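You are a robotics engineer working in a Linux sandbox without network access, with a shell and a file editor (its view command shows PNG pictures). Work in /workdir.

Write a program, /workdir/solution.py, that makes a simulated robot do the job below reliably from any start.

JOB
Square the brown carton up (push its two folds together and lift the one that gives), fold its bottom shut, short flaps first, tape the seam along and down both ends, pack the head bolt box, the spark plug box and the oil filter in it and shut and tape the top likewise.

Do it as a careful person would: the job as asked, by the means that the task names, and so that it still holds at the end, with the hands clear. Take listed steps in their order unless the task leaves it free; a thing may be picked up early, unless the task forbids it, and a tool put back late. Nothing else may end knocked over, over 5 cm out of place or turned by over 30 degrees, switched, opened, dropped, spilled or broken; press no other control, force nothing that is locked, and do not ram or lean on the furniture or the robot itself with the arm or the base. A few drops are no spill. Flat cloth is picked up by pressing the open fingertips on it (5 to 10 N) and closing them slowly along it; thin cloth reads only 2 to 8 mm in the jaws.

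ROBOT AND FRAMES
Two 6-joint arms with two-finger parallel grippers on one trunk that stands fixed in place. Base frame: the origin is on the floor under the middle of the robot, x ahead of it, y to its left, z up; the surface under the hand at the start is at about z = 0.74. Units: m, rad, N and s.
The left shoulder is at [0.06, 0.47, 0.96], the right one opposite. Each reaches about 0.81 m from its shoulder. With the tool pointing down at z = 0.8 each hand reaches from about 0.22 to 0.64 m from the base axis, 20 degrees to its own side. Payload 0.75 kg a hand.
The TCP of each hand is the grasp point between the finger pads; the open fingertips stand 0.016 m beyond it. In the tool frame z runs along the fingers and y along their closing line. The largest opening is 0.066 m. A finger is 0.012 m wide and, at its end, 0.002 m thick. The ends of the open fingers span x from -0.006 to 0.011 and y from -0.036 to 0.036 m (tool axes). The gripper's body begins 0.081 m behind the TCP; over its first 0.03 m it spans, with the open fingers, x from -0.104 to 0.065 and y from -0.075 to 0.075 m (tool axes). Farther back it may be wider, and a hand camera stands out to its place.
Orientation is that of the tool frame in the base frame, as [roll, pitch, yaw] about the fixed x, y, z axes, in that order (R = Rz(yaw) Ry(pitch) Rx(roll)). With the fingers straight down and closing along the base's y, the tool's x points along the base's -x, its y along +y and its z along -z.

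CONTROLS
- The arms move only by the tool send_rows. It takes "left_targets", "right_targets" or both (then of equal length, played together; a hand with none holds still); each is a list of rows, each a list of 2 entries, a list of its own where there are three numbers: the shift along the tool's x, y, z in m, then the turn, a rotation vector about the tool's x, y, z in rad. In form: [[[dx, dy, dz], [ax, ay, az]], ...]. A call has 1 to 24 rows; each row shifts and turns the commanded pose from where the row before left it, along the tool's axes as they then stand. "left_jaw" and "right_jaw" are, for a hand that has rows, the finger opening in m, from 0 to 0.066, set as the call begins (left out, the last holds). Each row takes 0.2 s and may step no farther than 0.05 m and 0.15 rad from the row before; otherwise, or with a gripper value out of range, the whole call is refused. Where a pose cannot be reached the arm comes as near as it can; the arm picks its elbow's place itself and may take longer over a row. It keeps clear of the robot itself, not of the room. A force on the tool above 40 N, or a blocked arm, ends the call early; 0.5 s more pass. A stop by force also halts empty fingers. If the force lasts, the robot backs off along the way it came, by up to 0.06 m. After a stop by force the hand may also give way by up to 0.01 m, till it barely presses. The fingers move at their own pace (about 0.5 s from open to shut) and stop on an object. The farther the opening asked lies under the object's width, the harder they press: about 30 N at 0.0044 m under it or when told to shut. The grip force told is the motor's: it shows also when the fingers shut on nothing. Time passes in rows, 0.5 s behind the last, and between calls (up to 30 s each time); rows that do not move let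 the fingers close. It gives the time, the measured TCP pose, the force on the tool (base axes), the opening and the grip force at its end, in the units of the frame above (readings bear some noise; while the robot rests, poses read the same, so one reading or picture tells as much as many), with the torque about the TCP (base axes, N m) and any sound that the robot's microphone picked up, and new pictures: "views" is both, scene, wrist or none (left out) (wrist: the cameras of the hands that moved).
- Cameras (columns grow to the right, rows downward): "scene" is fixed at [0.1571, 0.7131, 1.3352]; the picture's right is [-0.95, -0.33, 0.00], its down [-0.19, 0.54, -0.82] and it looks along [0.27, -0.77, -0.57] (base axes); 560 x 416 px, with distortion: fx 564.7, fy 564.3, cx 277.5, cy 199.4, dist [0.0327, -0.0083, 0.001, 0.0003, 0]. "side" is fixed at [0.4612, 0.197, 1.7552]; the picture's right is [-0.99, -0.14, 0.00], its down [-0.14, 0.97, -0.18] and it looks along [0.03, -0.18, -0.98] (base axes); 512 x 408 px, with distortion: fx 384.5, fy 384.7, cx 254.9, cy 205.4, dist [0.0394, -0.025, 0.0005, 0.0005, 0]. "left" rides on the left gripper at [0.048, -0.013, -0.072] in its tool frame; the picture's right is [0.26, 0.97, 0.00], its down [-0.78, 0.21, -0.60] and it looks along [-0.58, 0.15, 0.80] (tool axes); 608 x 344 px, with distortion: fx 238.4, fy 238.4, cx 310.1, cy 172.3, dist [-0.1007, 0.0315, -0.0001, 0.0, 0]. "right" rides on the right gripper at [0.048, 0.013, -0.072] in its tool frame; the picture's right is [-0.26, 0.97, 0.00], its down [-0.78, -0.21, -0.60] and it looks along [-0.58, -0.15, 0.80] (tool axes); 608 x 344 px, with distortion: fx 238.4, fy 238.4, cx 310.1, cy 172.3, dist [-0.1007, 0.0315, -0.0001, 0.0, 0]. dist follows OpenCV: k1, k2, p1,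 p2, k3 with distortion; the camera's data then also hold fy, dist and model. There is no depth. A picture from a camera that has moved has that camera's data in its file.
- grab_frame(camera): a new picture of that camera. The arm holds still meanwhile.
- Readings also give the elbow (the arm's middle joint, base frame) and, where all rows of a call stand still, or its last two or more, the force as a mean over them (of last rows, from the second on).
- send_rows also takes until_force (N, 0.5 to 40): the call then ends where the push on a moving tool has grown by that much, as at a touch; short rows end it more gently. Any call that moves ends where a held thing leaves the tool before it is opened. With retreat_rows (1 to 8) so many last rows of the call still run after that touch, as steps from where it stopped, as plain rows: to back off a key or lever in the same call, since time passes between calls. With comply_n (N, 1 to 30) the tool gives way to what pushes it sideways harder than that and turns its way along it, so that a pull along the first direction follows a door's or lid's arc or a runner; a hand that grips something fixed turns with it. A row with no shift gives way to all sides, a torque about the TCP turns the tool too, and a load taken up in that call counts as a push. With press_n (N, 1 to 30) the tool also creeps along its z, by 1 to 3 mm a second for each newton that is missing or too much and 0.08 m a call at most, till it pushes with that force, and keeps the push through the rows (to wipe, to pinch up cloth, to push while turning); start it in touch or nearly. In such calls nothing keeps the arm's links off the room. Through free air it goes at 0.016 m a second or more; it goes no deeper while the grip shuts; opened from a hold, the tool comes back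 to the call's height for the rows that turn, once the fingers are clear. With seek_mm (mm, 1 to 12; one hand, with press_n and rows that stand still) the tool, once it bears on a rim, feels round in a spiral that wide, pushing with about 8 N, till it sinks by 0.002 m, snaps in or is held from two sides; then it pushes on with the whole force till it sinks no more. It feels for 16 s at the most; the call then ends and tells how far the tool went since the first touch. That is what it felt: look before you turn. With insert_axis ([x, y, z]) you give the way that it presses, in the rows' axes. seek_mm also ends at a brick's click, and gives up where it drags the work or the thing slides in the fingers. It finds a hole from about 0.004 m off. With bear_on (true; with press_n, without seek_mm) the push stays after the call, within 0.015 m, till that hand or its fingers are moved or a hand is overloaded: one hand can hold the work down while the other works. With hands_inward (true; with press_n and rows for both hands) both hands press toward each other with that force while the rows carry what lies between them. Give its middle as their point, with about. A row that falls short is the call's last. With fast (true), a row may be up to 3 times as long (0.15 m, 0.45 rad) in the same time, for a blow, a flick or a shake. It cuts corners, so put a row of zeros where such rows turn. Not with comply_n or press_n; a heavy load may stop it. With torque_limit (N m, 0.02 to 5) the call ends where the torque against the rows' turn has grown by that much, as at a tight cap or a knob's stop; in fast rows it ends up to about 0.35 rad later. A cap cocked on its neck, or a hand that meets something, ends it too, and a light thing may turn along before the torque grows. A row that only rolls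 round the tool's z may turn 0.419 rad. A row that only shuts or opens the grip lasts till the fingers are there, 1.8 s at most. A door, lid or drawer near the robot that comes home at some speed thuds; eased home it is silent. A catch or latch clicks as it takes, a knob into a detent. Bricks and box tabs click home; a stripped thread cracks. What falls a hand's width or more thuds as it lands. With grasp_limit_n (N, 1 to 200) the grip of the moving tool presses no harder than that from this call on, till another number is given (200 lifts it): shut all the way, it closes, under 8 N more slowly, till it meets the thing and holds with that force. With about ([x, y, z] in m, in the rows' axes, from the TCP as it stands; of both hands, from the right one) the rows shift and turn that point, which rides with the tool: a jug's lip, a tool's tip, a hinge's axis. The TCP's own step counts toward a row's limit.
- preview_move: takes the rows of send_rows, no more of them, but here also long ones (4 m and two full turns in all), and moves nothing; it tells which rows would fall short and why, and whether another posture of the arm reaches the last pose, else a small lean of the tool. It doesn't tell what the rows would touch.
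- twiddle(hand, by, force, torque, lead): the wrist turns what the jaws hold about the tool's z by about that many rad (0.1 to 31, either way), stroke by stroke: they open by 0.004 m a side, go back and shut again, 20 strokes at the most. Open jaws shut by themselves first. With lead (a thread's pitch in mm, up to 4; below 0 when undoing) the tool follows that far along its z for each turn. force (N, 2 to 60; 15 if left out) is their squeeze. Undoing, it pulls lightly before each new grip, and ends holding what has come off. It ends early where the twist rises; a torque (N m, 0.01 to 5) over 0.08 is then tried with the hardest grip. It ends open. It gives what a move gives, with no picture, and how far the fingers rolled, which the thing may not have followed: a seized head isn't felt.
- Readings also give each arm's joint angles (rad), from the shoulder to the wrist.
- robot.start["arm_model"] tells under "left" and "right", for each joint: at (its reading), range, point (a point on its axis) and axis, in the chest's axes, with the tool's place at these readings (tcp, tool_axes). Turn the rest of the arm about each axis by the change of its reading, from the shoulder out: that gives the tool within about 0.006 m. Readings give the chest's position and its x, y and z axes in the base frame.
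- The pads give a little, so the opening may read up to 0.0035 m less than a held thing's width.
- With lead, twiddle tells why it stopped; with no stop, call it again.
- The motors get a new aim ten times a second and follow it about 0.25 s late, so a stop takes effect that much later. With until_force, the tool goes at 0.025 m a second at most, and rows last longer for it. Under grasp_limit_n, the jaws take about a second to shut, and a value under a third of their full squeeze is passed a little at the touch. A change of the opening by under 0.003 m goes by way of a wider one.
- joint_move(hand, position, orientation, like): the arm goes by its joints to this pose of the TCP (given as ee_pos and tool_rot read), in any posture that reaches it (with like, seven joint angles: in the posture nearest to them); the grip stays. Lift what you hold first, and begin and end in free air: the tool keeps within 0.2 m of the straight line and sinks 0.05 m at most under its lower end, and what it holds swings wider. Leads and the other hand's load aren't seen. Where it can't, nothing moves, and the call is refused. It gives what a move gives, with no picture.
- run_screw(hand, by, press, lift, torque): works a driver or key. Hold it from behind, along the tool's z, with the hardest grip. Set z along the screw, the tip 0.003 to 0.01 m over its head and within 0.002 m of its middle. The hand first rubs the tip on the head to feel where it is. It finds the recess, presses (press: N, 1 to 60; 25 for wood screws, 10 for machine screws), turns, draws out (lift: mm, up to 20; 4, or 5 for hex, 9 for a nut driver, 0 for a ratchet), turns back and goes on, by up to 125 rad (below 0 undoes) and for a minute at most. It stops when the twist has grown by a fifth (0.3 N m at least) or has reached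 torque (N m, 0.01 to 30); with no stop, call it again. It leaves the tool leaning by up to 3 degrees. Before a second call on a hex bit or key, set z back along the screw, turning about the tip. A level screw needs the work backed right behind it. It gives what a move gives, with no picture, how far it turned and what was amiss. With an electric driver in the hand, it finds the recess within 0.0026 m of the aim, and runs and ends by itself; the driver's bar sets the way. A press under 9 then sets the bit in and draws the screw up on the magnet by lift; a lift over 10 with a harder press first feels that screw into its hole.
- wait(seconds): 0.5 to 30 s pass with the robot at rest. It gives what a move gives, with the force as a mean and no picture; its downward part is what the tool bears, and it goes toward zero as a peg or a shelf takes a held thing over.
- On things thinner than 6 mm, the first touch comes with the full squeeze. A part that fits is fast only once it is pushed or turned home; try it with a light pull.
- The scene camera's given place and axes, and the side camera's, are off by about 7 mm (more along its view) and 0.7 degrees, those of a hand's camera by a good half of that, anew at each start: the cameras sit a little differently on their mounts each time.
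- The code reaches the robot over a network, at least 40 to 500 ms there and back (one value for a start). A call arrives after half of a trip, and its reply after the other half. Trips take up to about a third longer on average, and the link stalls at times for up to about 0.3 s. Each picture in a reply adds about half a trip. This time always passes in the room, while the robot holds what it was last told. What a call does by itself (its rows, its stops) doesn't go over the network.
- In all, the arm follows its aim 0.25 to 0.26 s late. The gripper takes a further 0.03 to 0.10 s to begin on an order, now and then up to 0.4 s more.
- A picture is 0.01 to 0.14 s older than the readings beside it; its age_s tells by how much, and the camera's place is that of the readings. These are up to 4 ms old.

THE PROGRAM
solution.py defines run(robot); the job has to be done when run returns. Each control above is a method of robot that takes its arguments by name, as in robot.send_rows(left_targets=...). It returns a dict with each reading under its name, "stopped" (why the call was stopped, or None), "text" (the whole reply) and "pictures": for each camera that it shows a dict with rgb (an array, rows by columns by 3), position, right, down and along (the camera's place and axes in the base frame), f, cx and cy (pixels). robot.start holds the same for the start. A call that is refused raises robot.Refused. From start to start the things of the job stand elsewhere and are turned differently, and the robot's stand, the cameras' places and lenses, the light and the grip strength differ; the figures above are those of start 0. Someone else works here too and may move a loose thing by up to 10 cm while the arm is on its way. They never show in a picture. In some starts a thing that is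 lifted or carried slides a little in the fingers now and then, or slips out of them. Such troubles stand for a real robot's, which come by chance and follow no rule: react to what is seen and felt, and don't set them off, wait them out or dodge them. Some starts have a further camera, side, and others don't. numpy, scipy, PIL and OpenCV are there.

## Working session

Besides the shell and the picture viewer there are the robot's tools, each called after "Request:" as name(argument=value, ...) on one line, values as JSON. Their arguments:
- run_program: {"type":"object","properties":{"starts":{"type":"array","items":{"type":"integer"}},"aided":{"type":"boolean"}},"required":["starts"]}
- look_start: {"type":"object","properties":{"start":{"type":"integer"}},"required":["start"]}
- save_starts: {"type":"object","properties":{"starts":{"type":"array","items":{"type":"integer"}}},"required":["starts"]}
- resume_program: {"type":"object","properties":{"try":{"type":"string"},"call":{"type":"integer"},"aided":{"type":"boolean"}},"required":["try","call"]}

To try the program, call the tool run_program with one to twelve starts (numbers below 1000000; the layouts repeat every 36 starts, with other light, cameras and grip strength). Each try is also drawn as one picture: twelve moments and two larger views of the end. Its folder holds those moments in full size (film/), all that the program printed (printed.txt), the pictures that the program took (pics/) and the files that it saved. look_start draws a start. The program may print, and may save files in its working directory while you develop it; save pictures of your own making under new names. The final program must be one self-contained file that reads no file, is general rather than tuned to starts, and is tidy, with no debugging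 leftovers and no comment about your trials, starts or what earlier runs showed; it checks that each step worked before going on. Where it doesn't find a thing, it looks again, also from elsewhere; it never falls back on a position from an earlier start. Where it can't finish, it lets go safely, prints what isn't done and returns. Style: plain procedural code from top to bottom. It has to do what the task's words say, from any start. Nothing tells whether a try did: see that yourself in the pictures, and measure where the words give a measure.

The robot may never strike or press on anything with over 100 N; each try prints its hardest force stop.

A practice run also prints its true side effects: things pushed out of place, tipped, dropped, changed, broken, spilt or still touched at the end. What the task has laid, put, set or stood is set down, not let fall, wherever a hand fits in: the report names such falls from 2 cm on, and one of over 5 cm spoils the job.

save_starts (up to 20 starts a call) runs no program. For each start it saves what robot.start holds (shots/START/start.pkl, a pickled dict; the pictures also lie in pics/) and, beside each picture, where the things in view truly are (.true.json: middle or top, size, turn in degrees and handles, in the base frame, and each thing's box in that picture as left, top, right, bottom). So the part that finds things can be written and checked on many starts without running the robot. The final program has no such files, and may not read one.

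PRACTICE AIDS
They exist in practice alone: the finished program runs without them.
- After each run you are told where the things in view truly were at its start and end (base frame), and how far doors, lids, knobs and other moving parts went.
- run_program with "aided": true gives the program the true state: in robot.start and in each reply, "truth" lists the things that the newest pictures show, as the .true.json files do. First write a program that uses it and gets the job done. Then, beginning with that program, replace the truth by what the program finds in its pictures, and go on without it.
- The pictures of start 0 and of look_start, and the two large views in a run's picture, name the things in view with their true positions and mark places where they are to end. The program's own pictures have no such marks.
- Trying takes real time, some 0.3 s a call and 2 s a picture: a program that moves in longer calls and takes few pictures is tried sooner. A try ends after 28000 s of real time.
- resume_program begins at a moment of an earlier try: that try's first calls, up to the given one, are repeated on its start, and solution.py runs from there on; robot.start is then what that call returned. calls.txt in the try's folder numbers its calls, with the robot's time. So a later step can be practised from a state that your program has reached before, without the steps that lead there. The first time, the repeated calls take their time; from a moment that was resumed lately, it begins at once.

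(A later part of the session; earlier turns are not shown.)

```bash
cd /workdir && wc -l src/*.py && cat src/i_packing.py
```

```text
   121 src/a_geometry.py
   413 src/b_arms.py
   243 src/c_vision.py
   124 src/d_things.py
   254 src/e_looking.py
   335 src/f_carton.py
   157 src/g_flaps.py
   291 src/h_tape.py
   186 src/i_packing.py
    67 src/j_job.py
  2191 total


# ---------------------------------------------------------------- packing
#
# Only the right hand reaches down into the carton, so the left hand first brings within its reach what lies beyond.

# Where each part goes on the carton's floor (x, y, yaw), clear of the short flaps' sweep, and how far the hand leans there.
BERTHS = {'head bolt box': (0.044, 0, 90, -16), 'spark plug box': (-0.029, -0.041, 0, -18), 'oil filter': (-0.012, 0.024, 90, 0)}
PACKING_PLACE = vec(0.41, -0.21, -90)

# With a straighter elbow than this (rad), a loaded arm's force reading runs into its limit.
LADEN_ELBOW = 0.36


def grip_on(name, turned, pitch=0, lean=0):
    """The tool's pose in a part's frame, with the fingers across its width. Fingers that lean tip the part as they shut."""
    height = GOODS[name][1][2] * (0.4 if name == 'oil filter' else 0.25)
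    return fingertip(shift(0, 0, height + 0.012 * abs(sin(lean))) @ turn('x', lean) @ pointing(turned, 90 - pitch))


def jaw_for(name):
    return min(GOODS[name][1][1] + 0.015, WIDE)


def carrying_way(start, end, way_round, height):
    """Down to the tool's pose `start`, up, across while turning about the upright, and down to `end`."""
    turning = (heading(axis(end, 1)) - heading(axis(start, 1))) % 360 - 360 * way_round
    places = np.linspace(origin(start), origin(end), 7) * vec(1, 1, 0) + height * EZ
    across = at(places, turn('z', np.linspace(0, turning, 7)) @ np.array([start] * 4 + [turn('z', -turning) @ end] * 3))
    return np.concatenate([shift(0, 0, vec(0.09, 0.045, 0, 0.02)) @ start, across, [end]])


def berth(name, T):
    x, y, yaw, lean = BERTHS[name]
    return T @ shift(x, y, 2 * CARD - LID + GOODS[name][1][1] / 2 * abs(sin(lean))) @ turn('z', yaw) @ turn('x', lean)


def turns_for(name):
    return range(0, 360, 45 if name == 'oil filter' else 180)


def plan_packing(name, place, T):
    """The right hand's plan for taking a part from a place into the carton at T."""
    def way_of(turned, facing, pitch, way_round):
        over_the_rim = T[2, 3] + LID + FLAP + 0.02 + grip_on(name, 0)[2, 3]
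        start, end = resting(name, *place) @ grip_on(name, turned, pitch), berth(name, T) @ grip_on(name, facing, pitch)
        return carrying_way(start, end, way_round, over_the_rim)

    ends = [(facing, pitch) for facing in (0, 180) for pitch in (0, 8, -8, 16, -16)
            if rate('right', [berth(name, T) @ grip_on(name, facing, pitch)], jaw_for(name), ('table', 'carton'))[0] > -0.1]
    options = [(0.55, turned, *end, way_round) for end in ends or [(0, 0)] for turned in turns_for(name) for way_round in (0, 1)]
    return best('right', way_of, options, jaw_for(name), ('table', 'board', 'carton'), (name,), LADEN_ELBOW)


def left_grips(name):
    """The left hand's handiest grips on a part where it lies. For one that lies far off the hand comes slantwise and askew."""
    skews, leans = {'head bolt box': ((0, 13, -13, 25, -25), (0, 7, -7, 14, -14)),
                    'spark plug box': ((0, 10, -10), (0, 7, -7, 14, -14)), 'oil filter': ((0,), (0,))}[name]
    grips = []
    for turned, skew, pitch, lean in product(turns_for(name), skews, (0, 20, -20, 38, -38), leans):
        way = shift(0, 0, vec(0.09, 0)) @ JOB[name] @ grip_on(name, turned + skew, pitch, lean)
        cost = abs(skew) / 80 + abs(pitch) / 300 + abs(lean) / 50
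        grips.append((rate('left', way, WIDE, ('table', 'board'), (name,), LADEN_ELBOW)[0] - cost, cost, turned, skew, pitch, lean))
    return [grip[1:] for grip in sorted(grips, reverse=True)[:8]]


def plan_bringing(name, place, grips):
    """The left hand's plan for taking a part to another place on the table."""
    def way_of(turned, skew, pitch, lean, round_end, way_round):
        start, end = JOB[name] @ grip_on(name, turned + skew, pitch, lean), resting(name, *place) @ grip_on(name, round_end, pitch)
        return carrying_way(start, end, way_round, max(start[2, 3], end[2, 3]) + 0.08)

    options = [(*grip, round_end, way_round) for grip in grips for round_end in (0, 180) for way_round in (0, 1)]
    return best('left', way_of, options, WIDE, ('table', 'board'), (name,), LADEN_ELBOW)


def handover_places(name, T):
    """Free and level places for a part beside the carton at T that the right hand can reach, the handiest first."""
    places = np.array(list(product(np.arange(JOB['near edge'] + 0.035, 0.46, 0.02), T[1, 3] + np.arange(0.165, 0.32, 0.015), range(0, 180, 30))))
    places = places[np.linalg.norm(places[:, :2] - SHOULDER['right'][:2], axis=1) < 0.565]
    feet = apply(lying(*places.T), np.array(list(product(np.linspace(-1, 1, 5), (-1, 1), (0,)))) * GOODS[name][1] / 2)
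    from_board = distance(feet, [(board, half + EZ) for board, half in OBSTACLES['board']])
    others = [box for other in OBSTACLES if other not in (name, 'table', 'board') for box in OBSTACLES[other]]
    free = distance(feet + 0.015 * EZ, others).min(1)
    costs = np.linalg.norm(places[:, :2] - vec(0.32, 0), axis=1) / 4 - np.minimum(free, 0.08)
    usable = ((from_board.min(1) > 0.006) | (from_board.max(1) < -0.012)) & (free > 0.025) & (feet[..., 0].min(1) > JOB['near edge'] - 0.015)
    return places[usable][np.argsort(costs[usable])]


def plan_next_move(name):
    """A mark for getting a part into the carton, the hand that has to move it next, that hand's plan, and the place to which it goes first."""
    T = JOB['carton']
    plan = plan_packing(name, place_of(JOB[name]), T)
    top, grips = (plan['mark'] + 0.15, 'right', plan, None), None
    for tried, place in enumerate(handover_places(name, T)[:50]):
        if top[0] > 0.4 - tried / 120:
            break
        mark = plan_packing(name, place, T)['mark'] + 0.1
        if mark > top[0]:
            grips = grips or left_grips(name)
            plan = plan_bringing(name, place, grips)
            top = max(top, (min(mark - 0.1, plan['mark']), 'left', plan, place), key=lambda option: option[0])
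    return top


def packing_mark(T):
    """How well the right hand can take the parts into the carton if it stands at T."""
    standing_now = OBSTACLES['carton']
    OBSTACLES['carton'] = carton_boxes(T, JOB['square'], JOB['upper'], JOB['lower'])
    mark = 1
    for name in GOODS:
        if name not in JOB['packed'] and mark > 0:
            places = [place_of(JOB[name]), *handover_places(name, T)[:2]]
            mark = min(mark, 0.5 + max(plan_packing(name, place, T)['mark'] for place in places))
    OBSTACLES['carton'] = standing_now
    return mark


def set_down(hand, pose):
    """Lowers a part toward the tool's pose, lets go of it once it is felt to rest on something, and lifts the hand."""
    above = aim(hand)
    name, width = ARM[hand]['busy'], opening(hand)
    glide({hand: [shift(0.085 * EZ) @ pose]}, 0.015)
    settle(hand)
    press({hand: [shift(0.012 * EZ) @ pose]}, 0.008)
    if opening(hand) < width - 0.01 or width < 0.01:
        raise RuntimeError('the %s has slipped out of the fingers' % name)
    met = feel({hand: -EZ}, 0.03, 0.003, 0.002)
    dbg_part(name, hand, 'down %s' % [round(1000 * (T[2, 3] - pose[2, 3])) for T in met.values()])
    set_jaws({hand: min(width + 0.012, WIDE)})
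    ARM[hand].update(busy=None, load=np.zeros((0, 4)))
    glide({hand: [shift(0.03 * EZ) @ pose, above]}, 0.012)
    dbg_part(name, hand, 'left')


def take_part_back(hand):
    way = JOB['carrying way']
    nearest = 4 + np.linalg.norm(origin(way[4:11]) - origin(aim(hand)), axis=1).argmin()
    glide({hand: [aim(hand, (way[4] - aim(hand))[2, 3] * EZ), *way[nearest:3:-1]]}, 0.015)
    set_down(hand, way[2])


def move_part(name, hand, plan):
    way = JOB['carrying way'] = plan['way']
    approach({hand: plan})
    glide({hand: way[1:2]}, 0.02)
    settle(hand)
    check_thing(name, hand)
    glide({hand: way[2:3]}, 0.01)
    settle(hand)
    set_jaws({hand: 0})
    wait(0.5)
    dbg_part(name, hand, 'gripped')
    if not 0.02 < opening(hand) < plan['jaw'] - 0.003:
        raise RuntimeError('the %s is not in the fingers' % name)
    del OBSTACLES[name]
    ARM[hand].update(busy=name, load=np.array([[0, 0, 0.008, 0.02]]))
    glide({hand: way[3:11]}, 0.02)
    settle(hand)
    dbg_part(name, hand, 'carried')
    set_down(hand, way[11])


def pack(name):
    for _ in range(4):
        find_thing(name, 'right' if JOB[name][1, 3] < 0.06 else 'left')
        mark, hand, plan, place = plan_next_move(name)
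        dbg('handing', mark, place)
        if mark < -0.1:
            bring_carton([packing_mark], PACKING_PLACE)
        elif hand == 'right':
            move_part(name, hand, plan)
            JOB['packed'].append(name)
            dbg_mark(name[:2] + 'in')
            return
        else:
            move_part(name, hand, plan)
            note_thing(name, resting(name, *place))
            park('left')
            dbg_mark(name[:2] + 'over')
    raise RuntimeError('the %s cannot be brought within reach' % name)


def make_ready_for_packing():
    spread_near_flap()
    bring_carton([packing_mark], PACKING_PLACE)
```

```bash
cd /workdir && cat src/a_geometry.py src/b_arms.py
```

```text
"""Squares up a carton, tapes its bottom, packs three parts in it and tapes its top.

Lengths are in m. A pose is a 4 x 4 matrix in the base frame. Angles are in degrees,
except for joint angles and rotation vectors, which are in rad.
"""
from itertools import product

import cv2
import numpy as np
from scipy.ndimage import map_coordinates
from scipy.optimize import least_squares
from scipy.spatial.transform import Rotation

EX, EY, EZ = np.eye(3)
TABLE = 0.74
HANDS = ('left', 'right')
SIDE = {'left': 1, 'right': -1}
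OTHER = {'left': 'right', 'right': 'left'}


# ---------------------------------------------------------------- geometry

def vec(*values):
    return np.array(values, float)


def unit(v):
    return v / np.linalg.norm(v, axis=-1, keepdims=True)


def sin(angle):
    return np.sin(np.radians(angle))


def cos(angle):
    return np.cos(np.radians(angle))


def wrap(angle, period=360):
    return (angle + period / 2) % period - period / 2


def shift(x, y=None, z=None):
    """The pose that moves by a vector, or a stack of such poses."""
    p = np.asarray(x, float) if y is None else np.stack(np.broadcast_arrays(x, y, z), -1)
    T = np.zeros(p.shape[:-1] + (4, 4)) + np.eye(4)
    T[..., :3, 3] = p
    return T


def turn(axis, angle):
    """The pose that turns about the axis 'x', 'y' or 'z', or a stack of such poses."""
    i, j = {'x': (1, 2), 'y': (2, 0), 'z': (0, 1)}[axis]
    T = np.zeros(np.shape(angle) + (4, 4)) + np.eye(4)
    T[..., i, i] = T[..., j, j] = cos(angle)
    T[..., j, i] = sin(angle)
    T[..., i, j] = -sin(angle)
    return T


def twist(position, rotation_vector):
    T = shift(position)
    T[:3, :3] = cv2.Rodrigues(np.array(rotation_vector, float))[0]
    return T


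def rotation_vector(T):
    return Rotation.from_matrix(T[..., :3, :3]).as_rotvec()


def inverse(T):
    return np.linalg.inv(T)


def origin(T):
    return T[..., :3, 3]


def axis(T, i):
    return T[..., :3, i]


def apply(T, points):
    return np.asarray(points, float) @ np.swapaxes(T[..., :3, :3], -1, -2) + (origin(T) if T.ndim == 2 else origin(T)[..., None, :])


def at(position, T):
    """The orientation of T at another position."""
    return shift(position - origin(T)) @ T


def heading(direction):
    return np.degrees(np.arctan2(direction[..., 1], direction[..., 0]))


def lying(x, y, yaw, z=TABLE):
    return shift(x, y, z) @ turn('z', yaw)


def pointing(azimuth, dip, spin=0):
    """A tool orientation. With no spin the fingers close level and the camera is underneath."""
    return turn('z', azimuth) @ turn('y', 90 + np.asarray(dip, float)) @ turn('z', spin)


def subdivide(ways, step, angle):
    """Fills in poses between those of each hand's way, equally many for all hands."""
    ways = {hand: np.array(way) for hand, way in ways.items()}
    turns = {hand: rotation_vector(inverse(way[:-1]) @ way[1:]) for hand, way in ways.items()}
    counts = np.max([np.maximum(np.linalg.norm(np.diff(origin(way), axis=0), axis=1) / step,
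                                np.linalg.norm(turns[hand], axis=1) / angle) for hand, way in ways.items()], axis=0)
    counts = np.maximum(np.ceil(counts - 1e-6), 1).astype(int)
    leg = np.repeat(np.arange(len(counts)), counts)
    part = np.concatenate([np.arange(1, n + 1) / n for n in counts])[:, None]
    filled = {}
    for hand, way in ways.items():
        poses = shift(origin(way[leg]) * (1 - part) + origin(way[leg + 1]) * part)
        poses[:, :3, :3] = way[leg, :3, :3] @ Rotation.from_rotvec(turns[hand][leg] * part).as_matrix()
        filled[hand] = np.concatenate([way[:1], poses])
    return filled


# ---------------------------------------------------------------- the arms

SHOULDER = {'left': vec(0.06, 0.47, 0.9605), 'right': vec(0.06, -0.47, 0.9605)}
UPPER_ARM, FOREARM, WRIST, ELBOW_SET = 0.30594, 0.30, 0.20, 0.1974
LOWEST = vec(-3.054, -1.815, 0.035, -3.054, -1.8326, -3.054)
HIGHEST = vec(3.054, 1.2217, 3.1067, 3.054, 2.199, 3.054)
FINGER_END = 0.016
WIDE = 0.066

# Spheres (x, y, z, radius) in the tool frame; those of a finger move out with half the opening.
FINGER_SPHERES = np.array([[0, 0.001, 0.011, 0.006], [0, 0.003, -0.005, 0.009], [0, 0.007, -0.025, 0.014], [0, 0.012, -0.05, 0.02]])
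BODY_SPHERES = np.array([[0, y, -0.094, 0.02] for y in (-0.058, -0.03, 0, 0.03, 0.058)]
                        + [[0.048, 0, -0.092, 0.022], [-0.065, 0, -0.125, 0.027], [-0.093, 0, -0.125, 0.027],
                           [0, 0, -0.125, 0.034], [0, 0, -0.16, 0.036], [0, 0, -0.2, 0.045]])

ROBOT = {}
ARM = {hand: {'offset': np.zeros(6), 'load': np.zeros((0, 4)), 'busy': None} for hand in HANDS}
OBSTACLES = {'table': [(shift(0.5, 0, TABLE - 0.5), vec(2, 2, 0.5))],
             'trunk': [(shift(-0.03, 0, 0.6), vec(0.205, 0.6, 0.245))]}


def forward(hand, q):
    """The tool's pose and the elbow's place for joint angles, or for a stack of them."""
    a = np.degrees(np.moveaxis(np.asarray(q, float), -1, 0))
    s = -SIDE[hand]
    base = turn('z', s * a[0])
    elbow = SHOULDER[hand] + UPPER_ARM * axis(base @ turn('y', a[1] + np.degrees(ELBOW_SET)), 2)
    forearm = shift(elbow) @ base @ turn('y', a[1] + a[2]) @ shift(0, 0, FOREARM)
    return forearm @ turn('z', s * a[3]) @ turn('y', a[4]) @ turn('z', s * a[5]) @ shift(0, 0, WRIST), elbow


def joints(hand, T, bend):
    """The joint angles for poses, with the wrist bent to the side `bend`, and how far they are from a limit."""
    s = -SIDE[hand]
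    d = origin(T) - WRIST * axis(T, 2) - SHOULDER[hand]
    stretch = ((d * d).sum(-1) - UPPER_ARM ** 2 - FOREARM ** 2) / (2 * UPPER_ARM * FOREARM)
    elbow = np.arccos(np.clip(stretch, -1, 1))
    swing = np.arctan2(d[..., 1], d[..., 0])
    lean = (np.arctan2(np.hypot(d[..., 0], d[..., 1]), d[..., 2])
            - np.arctan2(FOREARM * np.sin(elbow), UPPER_ARM + FOREARM * np.cos(elbow)))
    M = turn('y', -np.degrees(lean + elbow)) @ turn('z', -np.degrees(swing)) @ T
    q = np.stack([s * swing, lean - ELBOW_SET, elbow + ELBOW_SET,
                  s * np.arctan2(bend * M[..., 1, 2], bend * M[..., 0, 2]),
                  bend * np.arccos(np.clip(M[..., 2, 2], -1, 1)),
                  s * np.arctan2(bend * M[..., 2, 1], -bend * M[..., 2, 0])], -1)
    read = q - ARM[hand]['offset']
    limits = np.minimum(np.minimum(q, read) - LOWEST, HIGHEST - np.maximum(q, read)).min(-1)
    return q, np.minimum.reduce([limits, np.abs(q[..., 4]) - 0.12, elbow - 0.2 - np.maximum(stretch - 1, 0)])


def follow(hand, poses, bend):
    """The joint angles along a way, and their least distance from a limit."""
    q, margin = joints(hand, poses, bend)
    jump = np.abs(np.diff(q, axis=0)).max() if len(q) > 1 else 0
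    return q, min(margin.min(), 1.0 - jump)


def bend_of(hand):
    return 1 if ARM[hand]['q'][4] >= 0 else -1


def spheres(hand, q, jaw):
    """Centres and radii of spheres round the fingers, the gripper, the forearm and the load, for a stack of joint angles."""
    T, elbow = forward(hand, q)
    finger = FINGER_SPHERES + vec(0, jaw / 2, 0, 0)
    gripper = np.vstack([finger, finger * vec(1, -1, 1, 1), BODY_SPHERES])
    wrist = origin(T) - WRIST * axis(T, 2)
    forearm = np.stack([wrist + (elbow - wrist) * part for part in (0.2, 0.4, 0.6, 0.8, 1)], -2)
    load = ARM[hand]['load']
    return (np.concatenate([apply(T, gripper[:, :3]), forearm, apply(T, load[:, :3])], -2),
            np.r_[gripper[:, 3], [0.045] * 5, load[:, 3]])


def distance(points, boxes):
    """How far points lie outside the nearest of some boxes (pose, half sizes)."""
    least = np.full(points.shape[:-1], np.inf)
    for T, half in boxes:
        d = np.abs((points - origin(T)) @ T[:3, :3]) - half
        least = np.minimum(least, np.linalg.norm(np.maximum(d, 0), axis=-1) + np.minimum(d.max(-1), 0))
    return least


def room(hand, q, jaw, touching=(), moving=()):
    """The free space round an arm for a stack of joint angles.

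    The fingers and their load may meet what is `touching`, and what is `moving` does not count.
    """
    centres, radii = spheres(hand, q, jaw)
    body = slice(2 * len(FINGER_SPHERES), 2 * len(FINGER_SPHERES) + len(BODY_SPHERES) + 5)
    free = np.full(len(q), np.inf)
    for name, boxes in OBSTACLES.items():
        if name not in moving:
            part = body if name in touching else slice(None)
            free = np.minimum(free, (distance(centres[:, part], boxes) - radii[part]).min(-1))
    if OTHER[hand] not in moving:
        free = np.minimum(free, (distance_to_arm(centres, OTHER[hand]) - radii).min(-1) - 0.01)
    return free


def distance_to_arm(points, hand):
    centres, radii = spheres(hand, ARM[hand]['q'][None], ARM[hand]['jaw'])
    return (np.linalg.norm(points[..., None, :] - centres[0], axis=-1) - radii).min(-1)


def motor_joints(hand, reply):
    """The joint angles as the motors read them, refined by the tool's pose."""
    coarse = vec(*reply[hand + '_joint angles'])[[0, 1, 3, 4, 5, 6]]
    fine = joints(hand, read_pose(hand, reply), 1 if coarse[4] >= 0 else -1)[0]
    return fine if np.abs(fine - coarse).max() < 0.03 else coarse


def read_pose(hand, reply):
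    return twist(reply[hand + '_ee_pos'], Rotation.from_euler('xyz', reply[hand + '_tool_rot']).as_rotvec())


def where(hand):
    """Where the tool truly is."""
    return forward(hand, motor_joints(hand, ROBOT['reply']) + ARM[hand]['offset'])[0]


def opening(hand):
    return ROBOT['reply'][hand + '_finger_gap']


def aim(hand, by=0):
    """Where the tool was last sent, shifted."""
    return shift(by + np.zeros(3)) @ ARM[hand]['aim']


def lag(hand):
    return origin(aim(hand)) - origin(where(hand))


def command_for(hand, q, drag):
    """The pose to command so that the joints come to rest at q, although their friction holds them back."""
    play = vec(0.0035, 0.0135 + 0.012 * abs(np.sin(q[1] + ELBOW_SET)), 0.008, 0.003, 0.004, 0.003)
    return forward(hand, q - ARM[hand]['offset'] + play * drag)[0]


def take_bearings(hand):
    """Takes the place at which a free arm rests as the result of its last command."""
    arm = ARM[hand]
    arm['q'] = motor_joints(hand, ROBOT['reply']) + arm['offset']
    arm['command'] = command_for(hand, arm['q'], arm['drag'])


def stand_still(hands):
    """Gives up the hands' aims, as after a stop."""
    for hand in hands:
        ARM[hand].update(drag=np.zeros(6), aim=where(hand))
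        take_bearings(hand)


def start_arms(robot):
    ROBOT.update(robot=robot, reply=robot.start)
    for hand in HANDS:
        ARM[hand]['jaw'] = opening(hand)
    stand_still(HANDS)


def send(paths, jaws=None, **options):
    """Drives the arms through stacks of joint angles. Gives the text of the replies.

    A pinched crease that gives way stops the arms like a thing that is lost; they then go on.
    """
    rows = {hand: [] for hand in paths}
    for step in zip(*paths.values()):
        goals, pieces = {}, 1
        for hand, q in zip(paths, step):
            arm = ARM[hand]
            arm['drag'] = np.clip(arm['drag'] + (q - arm['q']) / 0.001, -1, 1)
            arm['q'] = q
            goals[hand] = command_for(hand, q, arm['drag'])
            change = inverse(arm['command']) @ goals[hand]
            pieces = max(pieces, int(max(np.linalg.norm(origin(change)) / 0.0495, np.linalg.norm(rotation_vector(change)) / 0.149)) + 1)
        for hand, goal in goals.items():
            change = inverse(ARM[hand]['command']) @ goal
            move, spin = origin(change) / pieces, rotation_vector(change) / pieces
            rows[hand] += [[apply(twist(0 * EZ, -k * spin), move).tolist(), spin.tolist()] for k in range(pieces)]
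            ARM[hand]['command'] = goal
    for hand in paths:
        ARM[hand]['aim'] = forward(hand, ARM[hand]['q'])[0]
    for hand, jaw in (jaws or {}).items():
        ARM[hand]['jaw'] = options[hand + '_jaw'] = float(min(jaw, WIDE))
    text = ''
    for first in range(0, len(rows[hand]), 24):
        reply = ROBOT['robot'].send_rows(**{hand + '_targets': rows[hand][first:first + 24] for hand in rows}, **options)
        ROBOT['reply'] = reply
        text += reply['text']
        dbg_reply(paths)
        if reply['stopped'] or 'out of reach' in reply['text']:
            stand_still(paths)
            if 'left the tool' not in (reply['stopped'] or '') or any(len(arm['load']) for arm in ARM.values()):
                raise RuntimeError('a move was cut short: %s' % (reply['stopped'] or 'out of reach'))
            done = 1 + sum(np.abs(path - ARM[hand]['q']).max(1) for hand, path in paths.items()).argmin()
            return text + send({hand: path[done:] for hand, path in paths.items()}, **options)
    return text


def press(ways, step=0.01, jaws=None, **options):
    """Moves the hands through lists of poses, in touch with something or about to be."""
    ways = subdivide({hand: [aim(hand)] + list(way) for hand, way in ways.items()}, step, min(0.12, step * 6))
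    paths = {}
    for hand, way in ways.items():
        q, margin = follow(hand, way, bend_of(hand))
        if margin < min(-0.1, follow(hand, way[:1], bend_of(hand))[1]):
            raise RuntimeError('the %s arm cannot follow its way' % hand)
        paths[hand] = q[1:]
    return send(paths, jaws, **options)


def glide(ways, step=0.03, jaws=None, **options):
    """Moves the hands through lists of poses in free air."""
    press(ways, step, jaws, **options)
    for hand in ways:
        take_bearings(hand)


def bear_down(hand, way):
    """Presses along a way, as far as the joints' ranges allow."""
    way = subdivide({hand: [aim(hand), *way]}, 0.008, 0.05)[hand]
    margins = joints(hand, way, bend_of(hand))[1]
    press({hand: way[1:max(np.argmax(np.r_[margins, 0] < 0.035), 2)]})


def settle(*hands):
    """Corrects what the last free move fell short by."""
    for _ in range(3):
        astray = [hand for hand in hands if np.linalg.norm(lag(hand)) > 0.0015]
        if astray:
            glide({hand: [aim(hand)] for hand in astray})


def set_jaws(jaws, **options):
    for hand, jaw in jaws.items():
        ARM[hand]['jaw'] = jaw
        options.update({hand + '_jaw': jaw, hand + '_targets': [[[0, 0, 0], [0, 0, 0]]] * 3})
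    ROBOT['reply'] = ROBOT['robot'].send_rows(**options)
    dbg_reply(jaws)
    if ROBOT['reply']['stopped']:
        stand_still(jaws)


def wait(seconds):
    ROBOT['reply'] = ROBOT['robot'].wait(seconds=seconds)


def feel(directions, farthest, step=0.003, give=0.003):
    """Advances the hands in small steps until each falls behind or is pushed back. Gives the poses of those that met something."""
    before = {hand: lag(hand) @ d for hand, d in directions.items()}
    met = {}
    for _ in range(round(farthest / step)):
        going = {hand: d for hand, d in directions.items() if hand not in met}
        if going:
            press({hand: [aim(hand, step * d)] for hand, d in going.items()})
        met.update({hand: where(hand) for hand, d in going.items()
                    if lag(hand) @ d - before[hand] > give or d @ ROBOT['reply'][hand + '_ft_force'] < -17})
    return met


def joint_path(hand, corners):
    """Joint angles along straight lines between corners. The wrist passes its straight pose by itself."""
    stops = [corners[0]]
    for b in corners[1:]:
        a = stops[-1]
        if a[4] * b[4] < 0:
            middle = a + (b - a) * a[4] / (a[4] - b[4])
            stops += [middle + vec(0, 0, 0, 0, 0.17 * np.sign(end[4]), 0) for end in (a, b)]
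        stops.append(b)
    path = [stops[0][None]]
    for a, b in zip(stops, stops[1:]):
        T = forward(hand, np.linspace(a, b, 9))[0]
        length = np.linalg.norm(np.diff(origin(T), axis=0), axis=1).max() / 0.038
        angle = np.linalg.norm(rotation_vector(inverse(T[:-1]) @ T[1:]), axis=1).max() / 0.125
        count = 1 if a[4] * b[4] < 0 else int(max(8 * length, 8 * angle, np.abs(b - a).max() / 0.14)) + 1
        path.append(np.linspace(a, b, count + 1)[1:])
    return np.vstack(path)


def route(hand, goal, jaw):
    """A short way by the joints to the goal that keeps clear of everything, or None."""
    start = ARM[hand]['q']
    jaw = max(jaw, ARM[hand]['jaw'])
    ends = room(hand, np.array([start, goal]), jaw)
    chance = np.random.default_rng(0)
    for tried in range(400):
        spread = min(tried / 60, 1)
        between = [start + (goal - start) * part + spread * (chance.normal(size=6) * vec(0.25, 0.2, 0.25, 0.2, 0.3, 0.2) - vec(0, 0.25, 0, 0, 0, 0))
                   for part in (chance.uniform(0, 0.15), chance.uniform(0.85, 1))] if tried else []
        between = [np.clip(q, LOWEST + vec(0.15, 0.15, 0.5, 0.15, 0.15, 0.15), HIGHEST - 0.15) for q in between]
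        if any(abs(q[4]) < 0.2 for q in between):
            continue
        path = joint_path(hand, [start] + between + [goal])
        steps = np.abs(np.diff(path, axis=0)).max(1)
        gone = np.r_[0, np.cumsum(steps)]
        needed = np.minimum(0.04, np.minimum(ends[0] + 0.06 * gone, ends[1] + 0.06 * (gone[-1] - gone))) - 0.004
        if (room(hand, path, jaw) >= needed).all():
            return path[1:]
    return None


def eased(path):
    """The steps of a path after its start, with the last ones shortened so that the arm does not overshoot."""
    last = len(path) - 1
    places = np.r_[np.arange(1, last - 2), last - vec(2.1, 1.4, 0.8, 0.35, 0.1, 0)]
    return np.column_stack([np.interp(places[places > 0], np.arange(len(path)), angles) for angles in path.T])


def swing(hand, path, jaw):
    """Drives a free arm along a route. Rows cannot take the wrist through its straight pose, so that is a joint move."""
    arm = ARM[hand]
    for piece in np.split(path, np.flatnonzero(np.diff(path[:, 4] >= 0)) + 1):
        if piece[0, 4] * arm['q'][4] < 0:
            q = piece[0] - arm['offset']
            T = forward(hand, q)[0]
            ROBOT['reply'] = ROBOT['robot'].joint_move(
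                hand=hand, position=origin(T).tolist(), like=np.insert(q, 2, 0).tolist(),
                orientation=Rotation.from_matrix(T[:3, :3]).as_euler('xyz').tolist())
            arm.update(q=piece[0], command=T)
            if len(piece) > 5:
                swing(hand, piece[1:3], jaw)
                piece = piece[3:]
        send({hand: eased(np.vstack([arm['q'], piece]))}, {hand: jaw})
    take_bearings(hand)


def travel(hand, goal, jaw=WIDE):
    """Takes a hand through free air to joint angles. The other hand makes way if it has to and can."""
    path = route(hand, goal, jaw) if room(hand, goal[None], jaw)[0] > -0.005 else None
    if path is None and not ARM[OTHER[hand]]['busy']:
        park(OTHER[hand])
    path = route(hand, goal, jaw) if path is None else path
    if path is None:
        raise RuntimeError('no free way for the %s arm' % hand)
    swing(hand, path, jaw)


def park(hand):
    goal = joints(hand, shift(0.33, 0.42 * SIDE[hand], 1.06) @ pointing(0, 80), 1)[0]
    path = route(hand, goal, ARM[hand]['jaw'])
    if path is None:
        raise RuntimeError('no free way for the %s arm' % hand)
    swing(hand, path, ARM[hand]['jaw'])


def rate(hand, way, jaw, touching=(), moving=(), bent=0):
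    """How well a hand can follow a way with its elbow `bent` by so many rad: 1 at best, below 0 if it cannot.

    Also gives the first joint angles.
    """
    way = subdivide({hand: list(way) + [way[-1]]}, 0.04, 0.2)[hand]
    now = bend_of(hand)
    q, margin = follow(hand, way, now)
    if margin < 0.3:
        q, margin = max((q, margin), follow(hand, way, -now), key=lambda path: path[1] + 0.02 * (path[0][0, 4] * now > 0))
    mark = min(margin / 0.3, (q[:, 2].min() - ELBOW_SET - bent) / 0.15, 1)
    if mark > -1:
        mark = min(mark, room(hand, q, jaw, touching, (OTHER[hand],) * (not ARM[OTHER[hand]]['busy']) + moving).min() / 0.025)
    return mark, q[0]


def best(hand, way_of, options, jaw, touching=(), moving=(), bent=0):
    """The way that rates best, with its mark. Options are a cost, which counts against the mark, and arguments for `way_of`."""
    top, chosen = -np.inf, None
    for cost, *choice in sorted(options, key=lambda option: option[0]):
        if 1 - cost <= top:
            break
        way = way_of(*choice)
        mark, q = rate(hand, way, jaw, touching, moving, bent)
        if mark - cost - (mark < 0) > top:
            top, chosen = mark - cost - (mark < 0), {'mark': mark, 'way': way, 'q': q, 'jaw': jaw, 'choice': choice}
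    return chosen


def worst(plans):
    return min(plan['mark'] for plan in plans.values())


def approach(plans):
    """Brings the hands to the first poses of their ways, in a posture from which they can follow them."""
    dbg('approach', {hand: (plan['mark'], plan['choice']) for hand, plan in plans.items()})
    if worst(plans) < -0.3:
        raise RuntimeError('it is out of reach or hemmed in')
    for hand in 2 * sorted(plans, key=lambda hand: -room(hand, plans[hand]['q'][None], plans[hand]['jaw'])[0]):
        if np.abs(plans[hand]['q'] - ARM[hand]['q']).max() > 0.1 or ARM[hand]['jaw'] != plans[hand]['jaw']:
            travel(hand, plans[hand]['q'], plans[hand]['jaw'])


def part_of(plans, first, last=None):
    return {hand: plan['way'][first:last] for hand, plan in plans.items()}


def way_out(hand):
    """A step upward: back along the fingers, unless the trunk or the end of a joint is in the way."""
    T = aim(hand)
    steps = shift(0.025 * unit(EZ + np.array([-axis(T, 2), 0 * EZ, EX, unit(SHOULDER[hand] - origin(T))]))) @ T
    q, margin = joints(hand, steps, bend_of(hand))
    centres, radii = spheres(hand, q, 0)
    free = (distance(centres, OBSTACLES['trunk']) - radii).min(1)
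    return steps[np.minimum(np.minimum(margin / 0.05, free / 0.005), 1).argmax()]


def withdraw(*hands):
    """Draws hands back and up until they are clear."""
    for _ in range(7):
        tight = [hand for hand in hands if room(hand, ARM[hand]['q'][None], ARM[hand]['jaw'])[0] < 0.02]
        if tight:
            glide({hand: [way_out(hand)] for hand in tight}, 0.015)


def fingertip(T, finger=0, jaw=0):
    """The tool's pose that puts the end of a finger (-1 or 1, or 0 for their middle) at T."""
    return T @ shift(0, -finger * jaw / 2, -FINGER_END)
```

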